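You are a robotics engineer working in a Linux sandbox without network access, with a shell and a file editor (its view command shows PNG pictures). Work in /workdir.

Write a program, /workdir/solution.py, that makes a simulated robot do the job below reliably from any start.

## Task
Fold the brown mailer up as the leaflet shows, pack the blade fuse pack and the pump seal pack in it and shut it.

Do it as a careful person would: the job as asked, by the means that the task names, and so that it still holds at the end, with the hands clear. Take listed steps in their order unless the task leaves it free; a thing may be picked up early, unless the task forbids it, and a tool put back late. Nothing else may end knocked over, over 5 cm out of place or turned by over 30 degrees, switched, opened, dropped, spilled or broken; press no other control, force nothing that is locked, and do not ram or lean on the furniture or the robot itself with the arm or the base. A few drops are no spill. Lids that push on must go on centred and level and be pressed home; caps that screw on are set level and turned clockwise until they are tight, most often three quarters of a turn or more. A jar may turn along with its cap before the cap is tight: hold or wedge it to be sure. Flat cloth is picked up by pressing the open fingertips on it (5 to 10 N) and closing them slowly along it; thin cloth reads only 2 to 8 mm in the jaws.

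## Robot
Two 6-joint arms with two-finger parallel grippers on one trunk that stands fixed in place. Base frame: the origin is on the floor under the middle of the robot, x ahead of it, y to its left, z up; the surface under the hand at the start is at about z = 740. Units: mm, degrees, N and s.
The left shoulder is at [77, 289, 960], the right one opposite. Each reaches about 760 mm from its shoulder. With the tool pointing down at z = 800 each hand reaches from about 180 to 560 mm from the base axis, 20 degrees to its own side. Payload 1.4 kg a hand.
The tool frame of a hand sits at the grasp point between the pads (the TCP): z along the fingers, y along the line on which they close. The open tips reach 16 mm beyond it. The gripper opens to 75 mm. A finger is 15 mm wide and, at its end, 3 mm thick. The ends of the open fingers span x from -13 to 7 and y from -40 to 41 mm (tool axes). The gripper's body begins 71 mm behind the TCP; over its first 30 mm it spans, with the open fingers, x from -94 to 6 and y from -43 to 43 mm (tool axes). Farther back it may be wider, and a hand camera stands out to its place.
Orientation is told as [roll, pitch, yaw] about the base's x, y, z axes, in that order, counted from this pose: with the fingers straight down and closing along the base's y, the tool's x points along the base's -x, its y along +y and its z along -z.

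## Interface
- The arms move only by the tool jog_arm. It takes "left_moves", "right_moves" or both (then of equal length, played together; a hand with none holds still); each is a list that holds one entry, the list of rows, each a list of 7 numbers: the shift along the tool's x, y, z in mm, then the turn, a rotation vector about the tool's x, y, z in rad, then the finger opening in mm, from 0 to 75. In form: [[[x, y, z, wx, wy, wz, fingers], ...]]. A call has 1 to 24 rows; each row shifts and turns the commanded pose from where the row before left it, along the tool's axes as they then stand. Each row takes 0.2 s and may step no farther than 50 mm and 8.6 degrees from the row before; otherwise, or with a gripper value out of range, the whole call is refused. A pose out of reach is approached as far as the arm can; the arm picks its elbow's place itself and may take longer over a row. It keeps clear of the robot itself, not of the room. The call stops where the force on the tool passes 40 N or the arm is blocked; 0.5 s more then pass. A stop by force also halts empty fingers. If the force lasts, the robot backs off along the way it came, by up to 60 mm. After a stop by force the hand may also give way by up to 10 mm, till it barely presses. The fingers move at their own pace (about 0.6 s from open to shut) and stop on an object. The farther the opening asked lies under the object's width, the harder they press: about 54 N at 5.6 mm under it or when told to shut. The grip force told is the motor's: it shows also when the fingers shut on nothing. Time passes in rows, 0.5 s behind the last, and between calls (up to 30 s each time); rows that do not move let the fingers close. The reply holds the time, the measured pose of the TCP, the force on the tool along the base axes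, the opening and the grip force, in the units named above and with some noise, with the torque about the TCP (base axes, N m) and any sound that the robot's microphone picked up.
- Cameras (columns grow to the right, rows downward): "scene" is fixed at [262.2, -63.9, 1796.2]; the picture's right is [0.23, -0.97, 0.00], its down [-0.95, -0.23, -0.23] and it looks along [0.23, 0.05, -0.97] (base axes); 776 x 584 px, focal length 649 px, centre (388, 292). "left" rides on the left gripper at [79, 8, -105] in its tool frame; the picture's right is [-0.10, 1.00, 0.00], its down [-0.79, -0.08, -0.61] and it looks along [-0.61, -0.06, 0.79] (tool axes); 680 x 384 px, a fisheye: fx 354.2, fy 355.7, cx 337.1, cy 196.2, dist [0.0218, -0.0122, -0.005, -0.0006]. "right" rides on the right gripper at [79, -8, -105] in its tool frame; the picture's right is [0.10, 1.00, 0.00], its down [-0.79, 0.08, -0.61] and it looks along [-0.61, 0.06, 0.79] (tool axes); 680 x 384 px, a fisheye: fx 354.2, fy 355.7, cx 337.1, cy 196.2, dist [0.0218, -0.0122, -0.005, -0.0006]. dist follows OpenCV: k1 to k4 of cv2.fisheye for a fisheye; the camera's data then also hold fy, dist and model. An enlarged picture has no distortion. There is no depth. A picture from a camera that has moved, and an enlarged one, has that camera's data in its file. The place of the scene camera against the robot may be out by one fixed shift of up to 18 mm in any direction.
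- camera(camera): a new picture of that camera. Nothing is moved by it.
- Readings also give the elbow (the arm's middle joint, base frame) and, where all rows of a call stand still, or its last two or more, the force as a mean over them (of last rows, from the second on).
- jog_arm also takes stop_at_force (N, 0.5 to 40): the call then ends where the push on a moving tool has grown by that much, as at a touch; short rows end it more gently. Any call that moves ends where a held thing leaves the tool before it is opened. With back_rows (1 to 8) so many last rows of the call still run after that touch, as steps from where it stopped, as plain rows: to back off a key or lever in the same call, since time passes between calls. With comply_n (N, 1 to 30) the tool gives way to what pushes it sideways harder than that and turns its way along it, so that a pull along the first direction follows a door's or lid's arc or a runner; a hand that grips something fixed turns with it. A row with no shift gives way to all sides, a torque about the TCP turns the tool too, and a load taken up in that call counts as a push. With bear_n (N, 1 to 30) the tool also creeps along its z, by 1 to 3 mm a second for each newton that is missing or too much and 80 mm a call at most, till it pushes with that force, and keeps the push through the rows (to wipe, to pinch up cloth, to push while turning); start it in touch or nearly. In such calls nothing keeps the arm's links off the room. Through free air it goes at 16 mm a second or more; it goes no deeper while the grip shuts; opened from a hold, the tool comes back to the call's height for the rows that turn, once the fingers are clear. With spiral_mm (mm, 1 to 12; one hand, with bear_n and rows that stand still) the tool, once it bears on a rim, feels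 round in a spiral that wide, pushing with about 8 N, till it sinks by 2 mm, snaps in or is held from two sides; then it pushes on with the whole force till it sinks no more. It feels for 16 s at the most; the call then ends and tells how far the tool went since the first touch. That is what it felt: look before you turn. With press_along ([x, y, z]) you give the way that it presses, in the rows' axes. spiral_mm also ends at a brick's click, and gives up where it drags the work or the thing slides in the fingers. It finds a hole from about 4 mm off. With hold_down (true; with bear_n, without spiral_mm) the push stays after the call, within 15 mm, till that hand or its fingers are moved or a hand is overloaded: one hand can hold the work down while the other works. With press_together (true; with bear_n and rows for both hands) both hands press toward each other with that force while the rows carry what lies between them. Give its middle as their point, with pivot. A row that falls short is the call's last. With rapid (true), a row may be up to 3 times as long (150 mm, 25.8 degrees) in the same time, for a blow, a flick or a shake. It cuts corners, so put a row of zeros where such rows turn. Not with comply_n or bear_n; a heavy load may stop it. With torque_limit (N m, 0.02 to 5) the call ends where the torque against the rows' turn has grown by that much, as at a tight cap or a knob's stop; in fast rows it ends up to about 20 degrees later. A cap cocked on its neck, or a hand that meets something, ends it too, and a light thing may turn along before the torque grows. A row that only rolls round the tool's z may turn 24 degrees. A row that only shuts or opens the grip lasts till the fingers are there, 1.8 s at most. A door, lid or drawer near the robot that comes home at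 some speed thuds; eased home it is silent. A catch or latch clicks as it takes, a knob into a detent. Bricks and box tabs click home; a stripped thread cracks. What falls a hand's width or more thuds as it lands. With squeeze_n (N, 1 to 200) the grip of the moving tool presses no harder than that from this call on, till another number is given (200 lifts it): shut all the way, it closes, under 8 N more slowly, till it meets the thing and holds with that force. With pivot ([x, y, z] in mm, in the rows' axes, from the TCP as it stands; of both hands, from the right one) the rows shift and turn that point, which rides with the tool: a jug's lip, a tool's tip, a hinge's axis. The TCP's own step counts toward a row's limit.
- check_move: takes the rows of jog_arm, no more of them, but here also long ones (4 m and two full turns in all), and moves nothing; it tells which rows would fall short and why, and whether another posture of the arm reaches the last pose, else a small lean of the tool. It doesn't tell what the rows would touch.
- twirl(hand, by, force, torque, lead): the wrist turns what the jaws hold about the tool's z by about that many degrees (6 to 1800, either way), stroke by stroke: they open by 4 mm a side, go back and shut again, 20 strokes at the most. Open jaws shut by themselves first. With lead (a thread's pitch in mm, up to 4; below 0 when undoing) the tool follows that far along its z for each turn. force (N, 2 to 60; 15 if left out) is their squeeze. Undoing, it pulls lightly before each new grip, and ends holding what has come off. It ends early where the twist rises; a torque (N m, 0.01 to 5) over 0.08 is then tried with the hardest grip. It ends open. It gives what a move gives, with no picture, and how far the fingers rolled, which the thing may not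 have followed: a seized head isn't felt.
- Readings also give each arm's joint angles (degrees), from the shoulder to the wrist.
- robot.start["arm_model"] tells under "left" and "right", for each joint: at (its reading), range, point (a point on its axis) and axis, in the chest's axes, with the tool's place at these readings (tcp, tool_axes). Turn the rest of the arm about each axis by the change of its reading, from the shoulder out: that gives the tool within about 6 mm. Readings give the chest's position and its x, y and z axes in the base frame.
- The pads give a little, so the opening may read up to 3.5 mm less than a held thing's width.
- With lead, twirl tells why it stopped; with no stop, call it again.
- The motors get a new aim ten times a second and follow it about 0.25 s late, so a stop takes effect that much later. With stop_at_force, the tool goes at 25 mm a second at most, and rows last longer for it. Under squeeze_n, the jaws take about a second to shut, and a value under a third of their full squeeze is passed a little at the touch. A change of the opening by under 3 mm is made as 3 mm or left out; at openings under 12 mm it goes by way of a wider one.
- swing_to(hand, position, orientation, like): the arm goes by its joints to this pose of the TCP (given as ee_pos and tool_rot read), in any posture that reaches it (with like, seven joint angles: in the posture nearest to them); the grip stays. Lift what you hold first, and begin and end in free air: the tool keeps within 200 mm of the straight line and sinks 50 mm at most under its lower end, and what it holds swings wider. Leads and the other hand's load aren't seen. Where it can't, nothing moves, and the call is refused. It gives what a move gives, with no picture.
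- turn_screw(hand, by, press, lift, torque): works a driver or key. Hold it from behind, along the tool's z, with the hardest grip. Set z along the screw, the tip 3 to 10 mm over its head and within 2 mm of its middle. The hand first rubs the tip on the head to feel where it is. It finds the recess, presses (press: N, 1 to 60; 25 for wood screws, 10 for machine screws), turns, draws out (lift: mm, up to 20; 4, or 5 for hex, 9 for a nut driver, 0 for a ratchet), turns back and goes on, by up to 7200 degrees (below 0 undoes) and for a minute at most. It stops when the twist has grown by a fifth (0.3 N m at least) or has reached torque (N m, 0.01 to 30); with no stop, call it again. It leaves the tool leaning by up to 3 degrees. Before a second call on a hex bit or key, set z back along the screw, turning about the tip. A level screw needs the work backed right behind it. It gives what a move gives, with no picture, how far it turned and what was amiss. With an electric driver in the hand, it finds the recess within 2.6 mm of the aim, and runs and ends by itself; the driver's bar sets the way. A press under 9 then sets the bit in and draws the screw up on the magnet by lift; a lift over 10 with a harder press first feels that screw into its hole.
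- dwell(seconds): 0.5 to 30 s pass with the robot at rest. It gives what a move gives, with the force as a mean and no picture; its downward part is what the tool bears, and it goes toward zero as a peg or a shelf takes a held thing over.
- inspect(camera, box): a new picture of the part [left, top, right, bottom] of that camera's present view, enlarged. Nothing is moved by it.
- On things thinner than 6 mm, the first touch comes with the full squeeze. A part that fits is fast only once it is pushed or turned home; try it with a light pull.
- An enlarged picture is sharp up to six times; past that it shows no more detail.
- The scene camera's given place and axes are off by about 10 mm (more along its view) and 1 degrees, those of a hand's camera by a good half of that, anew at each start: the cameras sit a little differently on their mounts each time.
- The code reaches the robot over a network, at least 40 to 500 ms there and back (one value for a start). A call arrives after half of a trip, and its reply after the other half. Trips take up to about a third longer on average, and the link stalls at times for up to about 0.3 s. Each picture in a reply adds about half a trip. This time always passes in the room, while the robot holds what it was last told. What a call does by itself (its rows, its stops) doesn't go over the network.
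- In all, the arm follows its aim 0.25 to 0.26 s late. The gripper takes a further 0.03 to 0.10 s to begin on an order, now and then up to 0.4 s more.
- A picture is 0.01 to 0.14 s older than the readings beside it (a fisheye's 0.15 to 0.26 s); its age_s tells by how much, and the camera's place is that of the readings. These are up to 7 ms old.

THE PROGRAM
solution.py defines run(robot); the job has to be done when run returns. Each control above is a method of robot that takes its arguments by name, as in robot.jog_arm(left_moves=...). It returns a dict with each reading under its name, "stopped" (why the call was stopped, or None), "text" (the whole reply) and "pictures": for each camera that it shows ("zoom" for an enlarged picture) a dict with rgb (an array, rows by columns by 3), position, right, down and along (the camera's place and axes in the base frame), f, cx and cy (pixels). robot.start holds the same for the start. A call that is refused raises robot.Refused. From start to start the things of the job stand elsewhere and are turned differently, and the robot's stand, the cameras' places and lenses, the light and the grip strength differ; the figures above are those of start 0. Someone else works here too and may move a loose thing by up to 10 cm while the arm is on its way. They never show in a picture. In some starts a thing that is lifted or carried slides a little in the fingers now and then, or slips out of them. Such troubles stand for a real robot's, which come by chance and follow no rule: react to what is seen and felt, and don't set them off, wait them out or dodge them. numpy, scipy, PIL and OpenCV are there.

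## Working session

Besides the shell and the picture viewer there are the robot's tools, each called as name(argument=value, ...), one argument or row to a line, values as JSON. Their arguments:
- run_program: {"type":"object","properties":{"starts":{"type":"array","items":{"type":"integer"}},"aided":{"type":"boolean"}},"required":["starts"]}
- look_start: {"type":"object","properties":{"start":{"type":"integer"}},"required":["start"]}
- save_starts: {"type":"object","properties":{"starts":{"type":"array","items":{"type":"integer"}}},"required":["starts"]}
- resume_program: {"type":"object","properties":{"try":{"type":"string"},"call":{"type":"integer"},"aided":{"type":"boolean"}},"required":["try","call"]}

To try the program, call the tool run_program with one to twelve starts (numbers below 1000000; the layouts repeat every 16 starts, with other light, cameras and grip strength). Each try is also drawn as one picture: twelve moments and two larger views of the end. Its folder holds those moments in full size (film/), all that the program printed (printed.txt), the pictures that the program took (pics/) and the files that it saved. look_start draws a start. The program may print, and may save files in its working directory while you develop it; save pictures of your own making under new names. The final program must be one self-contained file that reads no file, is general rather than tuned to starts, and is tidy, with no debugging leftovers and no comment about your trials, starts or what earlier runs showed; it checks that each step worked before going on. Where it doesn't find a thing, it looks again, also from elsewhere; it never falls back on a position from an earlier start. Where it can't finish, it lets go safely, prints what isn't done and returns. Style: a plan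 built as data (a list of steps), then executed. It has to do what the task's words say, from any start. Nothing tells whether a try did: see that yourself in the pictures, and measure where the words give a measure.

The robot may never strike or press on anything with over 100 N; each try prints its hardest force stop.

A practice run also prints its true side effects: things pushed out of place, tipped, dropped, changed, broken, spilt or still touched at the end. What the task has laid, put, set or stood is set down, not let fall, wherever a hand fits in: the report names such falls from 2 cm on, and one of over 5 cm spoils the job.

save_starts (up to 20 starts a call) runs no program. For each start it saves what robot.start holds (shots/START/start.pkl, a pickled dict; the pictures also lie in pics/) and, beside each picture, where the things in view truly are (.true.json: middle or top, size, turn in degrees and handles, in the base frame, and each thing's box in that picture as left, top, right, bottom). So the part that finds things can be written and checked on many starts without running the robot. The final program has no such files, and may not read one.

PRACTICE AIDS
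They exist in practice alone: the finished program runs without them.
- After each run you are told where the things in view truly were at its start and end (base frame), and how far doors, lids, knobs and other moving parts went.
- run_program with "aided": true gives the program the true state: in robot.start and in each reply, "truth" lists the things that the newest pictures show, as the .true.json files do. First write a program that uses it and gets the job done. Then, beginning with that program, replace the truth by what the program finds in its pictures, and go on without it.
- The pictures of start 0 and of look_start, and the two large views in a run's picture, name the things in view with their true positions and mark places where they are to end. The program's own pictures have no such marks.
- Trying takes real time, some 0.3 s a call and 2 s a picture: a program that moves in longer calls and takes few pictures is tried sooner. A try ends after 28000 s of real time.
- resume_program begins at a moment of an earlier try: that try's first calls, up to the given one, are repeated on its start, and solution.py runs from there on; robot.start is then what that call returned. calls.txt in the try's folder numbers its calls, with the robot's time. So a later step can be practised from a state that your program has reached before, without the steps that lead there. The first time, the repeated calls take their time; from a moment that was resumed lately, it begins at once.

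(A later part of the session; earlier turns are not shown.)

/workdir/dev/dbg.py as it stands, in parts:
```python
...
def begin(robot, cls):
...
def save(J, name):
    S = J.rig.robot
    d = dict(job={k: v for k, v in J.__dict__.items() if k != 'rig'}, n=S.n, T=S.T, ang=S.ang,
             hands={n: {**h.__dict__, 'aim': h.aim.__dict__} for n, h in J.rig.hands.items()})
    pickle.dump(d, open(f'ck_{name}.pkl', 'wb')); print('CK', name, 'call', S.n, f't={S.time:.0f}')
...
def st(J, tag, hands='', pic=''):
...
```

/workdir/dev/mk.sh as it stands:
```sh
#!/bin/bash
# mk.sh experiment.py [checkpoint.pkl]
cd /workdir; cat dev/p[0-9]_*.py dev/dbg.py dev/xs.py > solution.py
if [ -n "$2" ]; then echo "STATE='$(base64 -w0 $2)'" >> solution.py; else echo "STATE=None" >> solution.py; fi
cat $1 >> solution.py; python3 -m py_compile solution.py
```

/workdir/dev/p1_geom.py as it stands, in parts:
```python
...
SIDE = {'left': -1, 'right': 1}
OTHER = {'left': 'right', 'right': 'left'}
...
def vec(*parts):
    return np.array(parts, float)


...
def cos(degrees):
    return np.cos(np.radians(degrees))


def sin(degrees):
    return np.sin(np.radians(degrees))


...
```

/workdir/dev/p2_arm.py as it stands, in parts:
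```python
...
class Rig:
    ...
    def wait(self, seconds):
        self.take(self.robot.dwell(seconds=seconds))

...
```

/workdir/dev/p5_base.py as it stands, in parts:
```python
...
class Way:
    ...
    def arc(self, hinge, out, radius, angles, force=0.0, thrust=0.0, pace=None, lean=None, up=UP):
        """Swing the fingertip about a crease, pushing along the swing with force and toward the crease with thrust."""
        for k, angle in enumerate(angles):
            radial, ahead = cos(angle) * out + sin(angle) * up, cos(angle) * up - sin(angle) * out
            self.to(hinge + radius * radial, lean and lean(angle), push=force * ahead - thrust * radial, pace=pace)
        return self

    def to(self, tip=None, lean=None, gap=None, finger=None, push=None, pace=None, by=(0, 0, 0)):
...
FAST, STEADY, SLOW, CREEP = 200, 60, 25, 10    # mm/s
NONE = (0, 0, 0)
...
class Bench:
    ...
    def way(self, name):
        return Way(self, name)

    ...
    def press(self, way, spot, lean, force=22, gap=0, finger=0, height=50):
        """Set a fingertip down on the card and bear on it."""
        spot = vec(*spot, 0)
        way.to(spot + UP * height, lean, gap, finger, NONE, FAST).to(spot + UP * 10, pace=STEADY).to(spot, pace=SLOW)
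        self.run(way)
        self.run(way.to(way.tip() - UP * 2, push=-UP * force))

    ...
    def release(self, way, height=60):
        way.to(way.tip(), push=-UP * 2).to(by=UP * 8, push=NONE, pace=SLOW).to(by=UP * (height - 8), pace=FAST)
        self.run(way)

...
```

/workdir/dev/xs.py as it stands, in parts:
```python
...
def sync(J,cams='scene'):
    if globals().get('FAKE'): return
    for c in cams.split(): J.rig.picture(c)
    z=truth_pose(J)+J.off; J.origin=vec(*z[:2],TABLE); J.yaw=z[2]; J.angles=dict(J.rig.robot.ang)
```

resume_program(
  try="028_start14",
  call=105,
  aided=true,
)

```text
start 14: the program ran to its end; ended at 326 s after 24 calls; force stops 0; side effects: none; picture: runs/029_start14/film.png
truly, at the start (base frame, mm): brown mailer middle [311.0, -129.0, 741.0], turned -95.0 degrees; blade fuse pack middle [353.0, 301.0, 749.0], turned 80.0 degrees; brown mailer inside top [315.0, -129.0, 743.0], turned -95.0 degrees; pump seal pack middle [346.0, -446.0, 749.0], turned -57.0 degrees; brown mailer right wall top middle [297.0, -293.0, 741.0], turned to 0.0 degrees (shut 90.0, open 0.0); brown mailer right outer wall middle [300.0, -258.0, 741.0], turned to -0.0 degrees (shut 90.0, open 0.0); brown mailer right inner wall middle [295.0, -327.0, 741.0], turned to 0.0 degrees (shut 90.0, open 0.0); brown mailer right front ear middle [215.0, -241.0, 741.0], turned to -0.0 degrees (shut 90.0, open 0.0); brown mailer right back ear middle [387.0, -255.0, 741.0], turned to 0.0 degrees (shut 90.0, open 0.0); brown mailer front wall middle [224.0, -121.0, 741.0], turned to 0.0 degrees (shut 90.0, open 0.0); brown mailer back wall middle [399.0, -136.0, 741.0], turned to -0.0 degrees (shut 90.0, open 0.0); brown mailer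 right lid wing middle [476.0, -253.0, 741.0], turned to 0.0 degrees (shut 90.0, open 0.0); brown mailer lid middle [485.0, -143.0, 741.0], turned to -0.0 degrees (shut 90.0, open 0.0); brown mailer left front ear middle [235.0, -2.0, 741.0], turned to -0.0 degrees (shut 90.0, open 0.0); brown mailer left outer wall middle [322.0, 1.0, 741.0], turned to -0.0 degrees (shut 90.0, open 0.0); brown mailer left back ear middle [407.0, -16.0, 741.0], turned to 0.0 degrees (shut 90.0, open 0.0)
truly, at the end (base frame, mm): brown mailer middle [359.0, -18.0, 742.0], turned -92.0 degrees; blade fuse pack middle [353.0, 301.0, 749.0], turned 80.0 degrees; brown mailer inside top [363.0, -18.0, 743.0], turned -92.0 degrees; pump seal pack middle [346.0, -446.0, 749.0], turned -57.0 degrees; brown mailer left inner wall middle [365.0, 181.0, 741.0], turned to 0.3 degrees (shut 90.0, open 0.0); brown mailer left wall top middle [364.0, 147.0, 742.0], turned to -0.3 degrees (shut 90.0, open 0.0); brown mailer left outer wall middle [363.0, 112.0, 742.0], turned to 0.0 degrees (shut 90.0, open 0.0); brown mailer left front ear middle [303.0, 104.0, 771.0], turned to -1.1 degrees (shut 90.0, open 0.0); brown mailer left back ear middle [423.0, 100.0, 771.0], turned to -1.0 degrees (shut 90.0, open 0.0); brown mailer left lid wing middle [427.0, 90.0, 859.0], turned to 0.2 degrees (shut 90.0, open 0.0); brown mailer right lid wing middle [419.0, -130.0, 859.0], turned to 1.5 degrees (shut 90.0, open 0.0); brown mailer right front ear middle [295.0, -136.0, 771.0], turned to -1.1 degrees (shut 90.0, open 0.0); brown mailer right wall top middle [353.0, -182.0, 742.0], turned to -0.1 degrees (shut 90.0, open 0.0); brown mailer right outer wall middle [354.0, -148.0, 742.0], turned to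 0.1 degrees (shut 90.0, open 0.0); brown mailer right back ear middle [416.0, -140.0, 771.0], turned to -1.0 degrees (shut 90.0, open 0.0); brown mailer right inner wall middle [352.0, -217.0, 742.0], turned to -0.1 degrees (shut 90.0, open 0.0)
truly, parts that move: brown mailer right wall top turns from 90 (shut) to 0 (open) degrees: 0 at the start, -0.1 to 0 on the way, -0.1 at the end; brown mailer right outer wall turns from 90 (shut) to 0 (open) degrees: -0 at the start, -0 to 0.6 on the way, 0.1 at the end; brown mailer right inner wall turns from 90 (shut) to 0 (open) degrees: 0 at the start, -0.1 to 0 on the way, -0.1 at the end; brown mailer right front ear turns from 90 (shut) to 0 (open) degrees: -0 at the start, -10.8 to -0 on the way, -1.1 at the end; brown mailer right back ear turns from 90 (shut) to 0 (open) degrees: 0 at the start, -7.8 to 0.1 on the way, -1 at the end; brown mailer front wall turns from 90 (shut) to 0 (open) degrees: 0 at the start, 0 to 141.6 on the way, 141.6 at the end; brown mailer back wall turns from 90 (shut) to 0 (open) degrees: -0 at the start, -0 to 98.1 on the way, 82.5 at the end; brown mailer right lid wing turns from 90 (shut) to 0 (open) degrees: 0 at the start, 0 to 5.3 on the way, 1.5 at the end
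#111 behind | B=48 oL=1 wR=1 | M 359 -18 -92 tilt1 | r[101.  166.5  73.4] e[ 1.  -2.  -3.2] f[-0.4  0.4 -0.1] g0 l[183.   -8.    1.9] e[ 3.2 -4.9 -2.1] f[ -0.8   0.5 -23.8] g64
#113 mid | B=96 lid=4 wR=3 | M 359 -18 -92 | r[ 99.9  46.  134.5] e[-0.1 -2.3 -0.9] f[ 0.2 -1.1  0. ] g0
#115 top | lid=20 eBL=-4 eBR=-4 wR=5 | M 359 -18 -92 | r[101.4 -53.6  72.3] e[ 1.4 -0.2  0.4] f[-2.  -0.6 -2.2] g0 l[183.1  -8.    1.9] e[ 3.3 -4.9 -2.1] f[ -0.7   0.5 -23.5] g64
#116 held | lid=18 eBL=-8 eBR=-8 wR=5 | M 359 -18 -92 | r[100.4 -55.   71.1] e[ 0.4 -1.6 -0.8] f[-0.1 -0.9 -1.4] g0
#118 B free | F=63 B=83 eBL=-1 eBR=-1 wR=2 | M 359 -18 -92 |
CK B call 118 t=284
#121 mid | F=104 B=83 lid=8 eBL=-1 | M 359 -18 -92 | r[-30.6 -43.5  50.5] e[-0.6  1.6  2.5] f[-0.2  3.2 -1.2] g38 l[183.1  -8.    1.8] e[ 3.3 -4.9 -2.1] f[ -0.2   0.4 -22.2] g64
#123 top | F=139 B=83 lid=8 eFL=-4 eBL=-1 eFR=-4 eBR=-1 | M 359 -18 -92 | r[-30.4 -19.6  35.6] e[-0.4 -3.1  7.7] f[-1.5  3.4 -7.6] g38 l[183.1  -7.9   1.8] e[ 3.3 -4.8 -2.1] f[ -0.2   0.5 -22.2] g64
#124 held | F=142 B=82 lid=8 eFL=-11 eBL=-1 eFR=-11 eBR=-1 | M 359 -18 -92 | r[-30.6 -18.   33.7] e[-0.6 -1.4  5.8] f[-1.5  3.3 -7.9] g38
#126 F free | eFL=-1 eBL=-1 eFR=-1 eBR=-1 wR=2 | M 359 -18 -92 |
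#129 end | eFL=-1 eBL=-1 eFR=-1 eBR=-1 wR=2 | M 359 -18 -92 |
CK F call 129 t=325
```

```bash
cd /workdir
cat > dev/x6.py <<'EOF'
def ear(J,name,wall,top=150,hold=20):
    W=J.way(name); s=-1 if wall=='front' else 1; t=J.angles.get(wall,84); out=vec(1,0,0)
    inward=vec(0,-s*sin(t),cos(t)); hinge=vec(95,56.5*s,1.35)+28*vec(0,s*cos(t),sin(t)); lean=lambda a:(90,43,s*np.interp(a,[0,90,150],[-8,0,15]))
    start=hinge+40*out-inward*18
    J.run(W.to(start+(75,0,60),lean(0),0,0,NONE,FAST).to(start+(30,0,0)).to(start,pace=STEADY))
    for a in np.linspace(0,top,11): W.arc(hinge,out,40,[a-8],1.3*min(1,a/20),0,40,lean)
    J.run(W); st(J,wall+' top',name,name); J.rig.wait(hold); st(J,'held',name)
    for a in (130,110,90,70): W.arc(hinge,out,40,[a-8],max(0,(a-90)/60),0,40,lean)
    J.run(W.to(by=(70,0,40),pace=FAST)); st(J,'free','',name)
def run(robot):
    J=begin(robot,Bench); sync(J); J.angles.update(front=84,back=83)
    for name in ('right','left'):
        H=J.way(OTHER[name]); J.run(H.to((200,0,90),(90,43,0),64,0,NONE,FAST),J.way(name).to((210,-30,120),(90,43,0),0,0,NONE,FAST)); J.press(H,(180,0),(90,43,0),24,gap=64)
        ear(J,name,'back'); ear(J,name,'front'); J.release(H)
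    J.run(*[J.way(n).to((150,0,130),(90,10,0),75,0,NONE,FAST) for n in SIDE]); st(J,'end','','left right'); save(J,'E')
EOF
dev/mk.sh dev/x6.py runs/029_start14/ck_F.pkl;  python3 dev/fake.py 14 2>&1 | grep -E '!!|rror|line'
```

```text
(no output)
```

resume_program(
  try="029_start14",
  call=129,
  aided=true,
)

```text
start 14: the program ran to its end; ended at 477 s after 36 calls; force stops 0; side effects: none; picture: runs/030_start14/film.png
truly, at the start (base frame, mm): brown mailer middle [311.0, -129.0, 741.0], turned -95.0 degrees; blade fuse pack middle [353.0, 301.0, 749.0], turned 80.0 degrees; brown mailer inside top [315.0, -129.0, 743.0], turned -95.0 degrees; pump seal pack middle [346.0, -446.0, 749.0], turned -57.0 degrees; brown mailer right wall top middle [297.0, -293.0, 741.0], turned to 0.0 degrees (shut 90.0, open 0.0); brown mailer right outer wall middle [300.0, -258.0, 741.0], turned to -0.0 degrees (shut 90.0, open 0.0); brown mailer right inner wall middle [295.0, -327.0, 741.0], turned to 0.0 degrees (shut 90.0, open 0.0); brown mailer right front ear middle [215.0, -241.0, 741.0], turned to -0.0 degrees (shut 90.0, open 0.0); brown mailer right back ear middle [387.0, -255.0, 741.0], turned to 0.0 degrees (shut 90.0, open 0.0); brown mailer front wall middle [224.0, -121.0, 741.0], turned to 0.0 degrees (shut 90.0, open 0.0); brown mailer back wall middle [399.0, -136.0, 741.0], turned to -0.0 degrees (shut 90.0, open 0.0); brown mailer right lid wing middle [476.0, -253.0, 741.0], turned to 0.0 degrees (shut 90.0, open 0.0); brown mailer lid middle [485.0, -143.0, 741.0], turned to -0.0 degrees (shut 90.0, open 0.0); brown mailer left front ear middle [235.0, -2.0, 741.0], turned to -0.0 degrees (shut 90.0, open 0.0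); brown mailer left outer wall middle [322.0, 1.0, 741.0], turned to -0.0 degrees (shut 90.0, open 0.0); brown mailer left back ear middle [407.0, -16.0, 741.0], turned to 0.0 degrees (shut 90.0, open 0.0)
truly, at the end (base frame, mm): brown mailer middle [367.0, -19.0, 742.0], turned -92.0 degrees; blade fuse pack middle [353.0, 301.0, 749.0], turned 80.0 degrees; brown mailer inside top [371.0, -19.0, 743.0], turned -92.0 degrees; pump seal pack middle [346.0, -446.0, 749.0], turned -57.0 degrees; brown mailer right lid wing middle [443.0, -116.0, 858.0], turned to 71.7 degrees (shut 90.0, open 0.0); brown mailer left lid wing middle [471.0, 88.0, 851.0], turned to 2.5 degrees (shut 90.0, open 0.0); brown mailer right front ear middle [295.0, -136.0, 770.0], turned to 1.2 degrees (shut 90.0, open 0.0); brown mailer left front ear middle [304.0, 103.0, 770.0], turned to 1.2 degrees (shut 90.0, open 0.0); brown mailer left wall top middle [373.0, 146.0, 742.0], turned to -0.3 degrees (shut 90.0, open 0.0); brown mailer right back ear middle [432.0, -141.0, 769.0], turned to -0.1 degrees (shut 90.0, open 0.0); brown mailer right wall top middle [361.0, -184.0, 742.0], turned to -0.2 degrees (shut 90.0, open 0.0); brown mailer left back ear middle [441.0, 98.0, 769.0], turned to -0.4 degrees (shut 90.0, open 0.0); brown mailer left outer wall middle [371.0, 111.0, 742.0], turned to 0.1 degrees (shut 90.0, open 0.0); brown mailer right outer wall middle [362.0, -149.0, 742.0], turned to 0.0 degrees (shut 90.0, open 0.0); brown mailer left inner wall middle [374.0, 180.0, 742.0], turned to 0.3 degrees (shut 90.0, open 0.0); brown mailer right inner wall middle [359.0, -218.0, 741.0], turned to 0.2 degrees (shut 90.0, open 0.0)
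truly, parts that move: brown mailer right wall top turns from 90 (shut) to 0 (open) degrees: 0 at the start, -0.3 to 0.3 on the way, -0.2 at the end; brown mailer right outer wall turns from 90 (shut) to 0 (open) degrees: -0 at the start, -0.2 to 2.3 on the way, 0 at the end; brown mailer right inner wall turns from 90 (shut) to 0 (open) degrees: 0 at the start, -0.1 to 0.4 on the way, 0.2 at the end; brown mailer right front ear turns from 90 (shut) to 0 (open) degrees: -0 at the start, -10.8 to 1.2 on the way, 1.2 at the end; brown mailer right back ear turns from 90 (shut) to 0 (open) degrees: 0 at the start, -7.8 to 0.1 on the way, -0.1 at the end; brown mailer front wall turns from 90 (shut) to 0 (open) degrees: 0 at the start, 0 to 141.6 on the way, 67.7 at the end; brown mailer back wall turns from 90 (shut) to 0 (open) degrees: -0 at the start, -0 to 96.4 on the way, 64.6 at the end; brown mailer right lid wing turns from 90 (shut) to 0 (open) degrees: 0 at the start, 0 to 121.4 on the way, 71.7 at the end
#136 back top | B=75 eFL=-1 eBL=-1 oL=2 tL=4 iL=3 eFR=-1 wR=121 | M 363 -15 -91 tilt9 | r[65.7 54.3 50.2] e[ 2.3 -5.6 -3.6] f[-2.8  1.9 -4.1] g0
#137 held | B=74 eFL=-1 eBL=-1 oL=2 tL=4 iL=3 eFR=-1 wR=121 | M 363 -15 -91 tilt9 | r[65.  55.7 49.4] e[ 1.5 -4.2 -4.4] f[-1.3  0.6 -1.8] g0
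#139 free | eFL=-1 eBL=-1 eFR=-1 wR=72 | M 363 -16 -91 |
#142 front top | F=76 eFL=-1 eBL=-1 eFR=1 wR=72 | M 363 -16 -91 | r[ 63.9 -58.4  52.5] e[ 0.4  1.  -1.4] f[ 0.3 -0.3  1. ] g0
#143 held | F=76 B=67 eFL=-1 eBL=-1 eFR=1 wR=72 | M 363 -16 -91 | r[ 62.4 -58.5  53.2] e[-1.1  0.9 -0.6] f[ 0.4 -0.   0.9] g0
#145 free | eFL=-1 eBL=-1 eFR=1 wR=72 | M 363 -16 -91 |
#152 back top | B=64 lid=7 eFL=-1 wL=2 eFR=1 | M 367 -18 -92 | l[64.4 49.  45.5] e[  1.  -10.9  -8.3] f[-0.   0.4 -0.1] g0
#153 held | B=64 lid=7 eFL=-1 wL=2 eFR=1 | M 367 -18 -92 | l[63.2 52.1 45.9] e[-0.3 -7.8 -7.8] f[ 1.1 -0.7  1.5] g0
#155 free | eFL=-1 wL=2 eFR=1 wR=72 | M 367 -18 -92 |
#158 front top | F=67 B=64 eFL=1 eFR=1 | M 367 -18 -92 | l[ 65.9 -62.2  50. ] e[ 2.4 -2.7 -3.8] f[-0.7  0.2 -0.1] g0
#159 held | F=68 B=65 eFL=1 eFR=1 | M 367 -18 -92 | l[ 64.1 -61.5  50.5] e[ 0.6 -2.1 -3.3] f[-0.1  0.4  0.8] g0
#161 free | eFL=1 wL=2 eFR=1 wR=72 | M 367 -18 -92 |
#165 end | eFL=1 wL=2 eFR=1 wR=72 | M 367 -19 -92 |
CK E call 165 t=476
```

```bash
cd /workdir && sed -i 's/,0,40,lean)/,0,40,lean,inward)/' dev/x6.py && dev/mk.sh dev/x6.py runs/029_start14/ck_F.pkl;  python3 dev/fake.py 14 2>&1 | grep -E '!!|rror|line|top'
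```

```text
#135 back top |  | M 359 -18 -92 | r[63.5 35.5 32.1] e[0. 0. 0.] f[ 3.3 -2.4  5.4] g0
#141 front top |  | M 359 -18 -92 | r[ 63.5 -34.9  31.8] e[0. 0. 0.] f[1.  0.8 0.9] g0
#151 back top |  | M 359 -18 -92 | l[63.5 35.5 32.1] e[0. 0. 0.] f[ 3.  -2.3  5.1] g0
#157 front top |  | M 359 -18 -92 | l[ 63.5 -34.9  31.8] e[0. 0. 0.] f[0.9 0.8 0.7] g0
```

resume_program(
  try="029_start14",
  call=129,
  aided=true,
)

```text
start 14: the program ran to its end; ended at 476 s after 36 calls; force stops 0; side effects: none; picture: runs/031_start14/film.png
truly, at the start (base frame, mm): brown mailer middle [311.0, -129.0, 741.0], turned -95.0 degrees; blade fuse pack middle [353.0, 301.0, 749.0], turned 80.0 degrees; brown mailer inside top [315.0, -129.0, 743.0], turned -95.0 degrees; pump seal pack middle [346.0, -446.0, 749.0], turned -57.0 degrees; brown mailer right wall top middle [297.0, -293.0, 741.0], turned to 0.0 degrees (shut 90.0, open 0.0); brown mailer right outer wall middle [300.0, -258.0, 741.0], turned to -0.0 degrees (shut 90.0, open 0.0); brown mailer right inner wall middle [295.0, -327.0, 741.0], turned to 0.0 degrees (shut 90.0, open 0.0); brown mailer right front ear middle [215.0, -241.0, 741.0], turned to -0.0 degrees (shut 90.0, open 0.0); brown mailer right back ear middle [387.0, -255.0, 741.0], turned to 0.0 degrees (shut 90.0, open 0.0); brown mailer front wall middle [224.0, -121.0, 741.0], turned to 0.0 degrees (shut 90.0, open 0.0); brown mailer back wall middle [399.0, -136.0, 741.0], turned to -0.0 degrees (shut 90.0, open 0.0); brown mailer right lid wing middle [476.0, -253.0, 741.0], turned to 0.0 degrees (shut 90.0, open 0.0); brown mailer lid middle [485.0, -143.0, 741.0], turned to -0.0 degrees (shut 90.0, open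 0.0); brown mailer left front ear middle [235.0, -2.0, 741.0], turned to -0.0 degrees (shut 90.0, open 0.0); brown mailer left outer wall middle [322.0, 1.0, 741.0], turned to -0.0 degrees (shut 90.0, open 0.0); brown mailer left back ear middle [407.0, -16.0, 741.0], turned to 0.0 degrees (shut 90.0, open 0.0)
truly, at the end (base frame, mm): brown mailer middle [372.0, -19.0, 742.0], turned -92.0 degrees; blade fuse pack middle [353.0, 301.0, 749.0], turned 80.0 degrees; brown mailer inside top [376.0, -19.0, 743.0], turned -92.0 degrees; pump seal pack middle [346.0, -446.0, 749.0], turned -57.0 degrees; brown mailer right lid wing middle [442.0, -115.0, 859.0], turned to 73.0 degrees (shut 90.0, open 0.0); brown mailer left lid wing middle [449.0, 73.0, 859.0], turned to 70.2 degrees (shut 90.0, open 0.0); brown mailer left front ear middle [318.0, 103.0, 772.0], turned to 0.4 degrees (shut 90.0, open 0.0); brown mailer right front ear middle [309.0, -136.0, 772.0], turned to 1.9 degrees (shut 90.0, open 0.0); brown mailer left wall top middle [379.0, 146.0, 742.0], turned to 0.8 degrees (shut 90.0, open 0.0); brown mailer left outer wall middle [377.0, 111.0, 742.0], turned to 0.0 degrees (shut 90.0, open 0.0); brown mailer left back ear middle [444.0, 99.0, 769.0], turned to -0.3 degrees (shut 90.0, open 0.0); brown mailer right wall top middle [366.0, -183.0, 742.0], turned to -0.3 degrees (shut 90.0, open 0.0); brown mailer right outer wall middle [367.0, -149.0, 742.0], turned to 0.0 degrees (shut 90.0, open 0.0); brown mailer right back ear middle [435.0, -141.0, 769.0], turned to -0.2 degrees (shut 90.0, open 0.0); brown mailer left inner wall middle [380.0, 180.0, 742.0], turned to 0.2 degrees (shut 90.0, open 0.0); brown mailer right inner wall middle [365.0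, -218.0, 742.0], turned to 0.4 degrees (shut 90.0, open 0.0)
truly, parts that move: brown mailer right wall top turns from 90 (shut) to 0 (open) degrees: 0 at the start, -0.4 to 1.5 on the way, -0.3 at the end; brown mailer right outer wall turns from 90 (shut) to 0 (open) degrees: -0 at the start, -0.3 to 2.4 on the way, 0 at the end; brown mailer right inner wall turns from 90 (shut) to 0 (open) degrees: 0 at the start, -0.1 to 0.5 on the way, 0.4 at the end; brown mailer right front ear turns from 90 (shut) to 0 (open) degrees: -0 at the start, -1.1 to 2.7 on the way, 1.9 at the end; brown mailer right back ear turns from 90 (shut) to 0 (open) degrees: 0 at the start, -1 to 0 on the way, -0.2 at the end; brown mailer front wall turns from 90 (shut) to 0 (open) degrees: 0 at the start, 0 to 116.2 on the way, 114.3 at the end; brown mailer back wall turns from 90 (shut) to 0 (open) degrees: -0 at the start, -0 to 79.6 on the way, 68.4 at the end; brown mailer right lid wing turns from 90 (shut) to 0 (open) degrees: 0 at the start, 0 to 123.3 on the way, 73 at the end
#136 back top | F=84 B=79 eFL=-1 eBL=-1 oL=2 tL=3 iL=2 eFR=-1 wR=123 | M 363 -15 -91 tilt7 | r[62.9 38.9 34.9] e[-0.6  3.5  2.8] f[-2.1  1.6 -2.6] g0
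#137 held | F=84 B=79 eFL=-1 eBL=-1 oL=2 tL=3 iL=2 eFR=-1 wR=123 | M 363 -15 -91 tilt7 | r[62.3 39.4 34. ] e[-1.1  3.9  1.8] f[-0.7  0.5 -0.7] g0
#139 free | eFL=-1 eFR=-1 wR=73 | M 363 -16 -91 |
#142 front top | F=116 B=73 eFL=-1 eFR=3 wR=73 tR=1 | M 363 -16 -91 | r[ 64.2 -45.7  32.7] e[  0.7 -10.8   0.9] f[0.  0.6 1.4] g0
#143 held | F=115 B=73 eFL=-1 eFR=3 wR=73 tR=1 | M 363 -16 -91 | r[ 64.1 -47.3  32.9] e[  0.6 -12.3   1.1] f[-0.5  1.1  0.7] g0
#145 free | eFL=-1 eFR=2 wR=73 tR=1 | M 365 -16 -90 |
#152 back top | F=84 B=76 eFL=-1 wL=121 eFR=2 eBR=-1 oR=2 tR=2 | M 370 -18 -92 tilt4 | l[62.1 41.8 35.3] e[-1.4  6.3  3.1] f[-1.7  1.2 -2.3] g0
#153 held | F=84 B=76 eFL=-1 wL=121 eFR=2 eBR=-1 oR=2 tR=1 | M 370 -18 -92 tilt4 | l[62.  41.2 34.1] e[-1.5  5.7  1.9] f[-0.6  0.3 -1. ] g0
#155 free | eFL=-1 wL=70 eFR=2 wR=73 | M 370 -18 -92 |
#158 front top | F=115 B=68 eFL=3 tL=1 eFR=2 | M 372 -19 -92 | l[ 62.9 -43.   31.1] e[-0.6 -8.1 -0.7] f[-0.5  0.1 -0.3] g0
#159 held | F=114 B=68 eFL=2 tL=1 eFR=2 | M 372 -19 -92 | l[ 62.1 -44.7  31.8] e[-1.4 -9.7  0. ] f[-0.5  0.7 -0.2] g0
#161 free | wL=70 tL=1 eFR=2 wR=73 | M 372 -19 -92 |
#165 end | wL=70 tL=1 eFR=2 wR=73 | M 372 -19 -92 |
CK E call 165 t=475
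```

```bash
cd /workdir && ls && ls dev runs
```

```text
__pycache__
dev
old
pics
runs
shots
solution.py
start0
dev:
arm.py
build.sh
core.py
dbg.py
exp.py
fake.py
flatfit.py
kin.py
mk.sh
model.py
mont.py
p1_geom.py
p2_arm.py
p3_mailer.py
p4_vision.py
p5_base.py
x1.py
x2.py
x3.py
x4.py
x5.py
x6.py
xs.py

runs:
002_start1
003_start1
004_start0
005_start3
006_start12
007_start8
008_start8
009_start12
009_start7
010_start12
011_start12
012_start12
013_start12
014_start12
015_start12
016_start12
017_start12
018_start12
019_start12
020_start12
021_start12
022_start14
022_start5
022_start9
023_start12
024_start14
024_start9
025_start14
026_start14
027_start14
028_start14
029_start14
030_start14
031_start14
```

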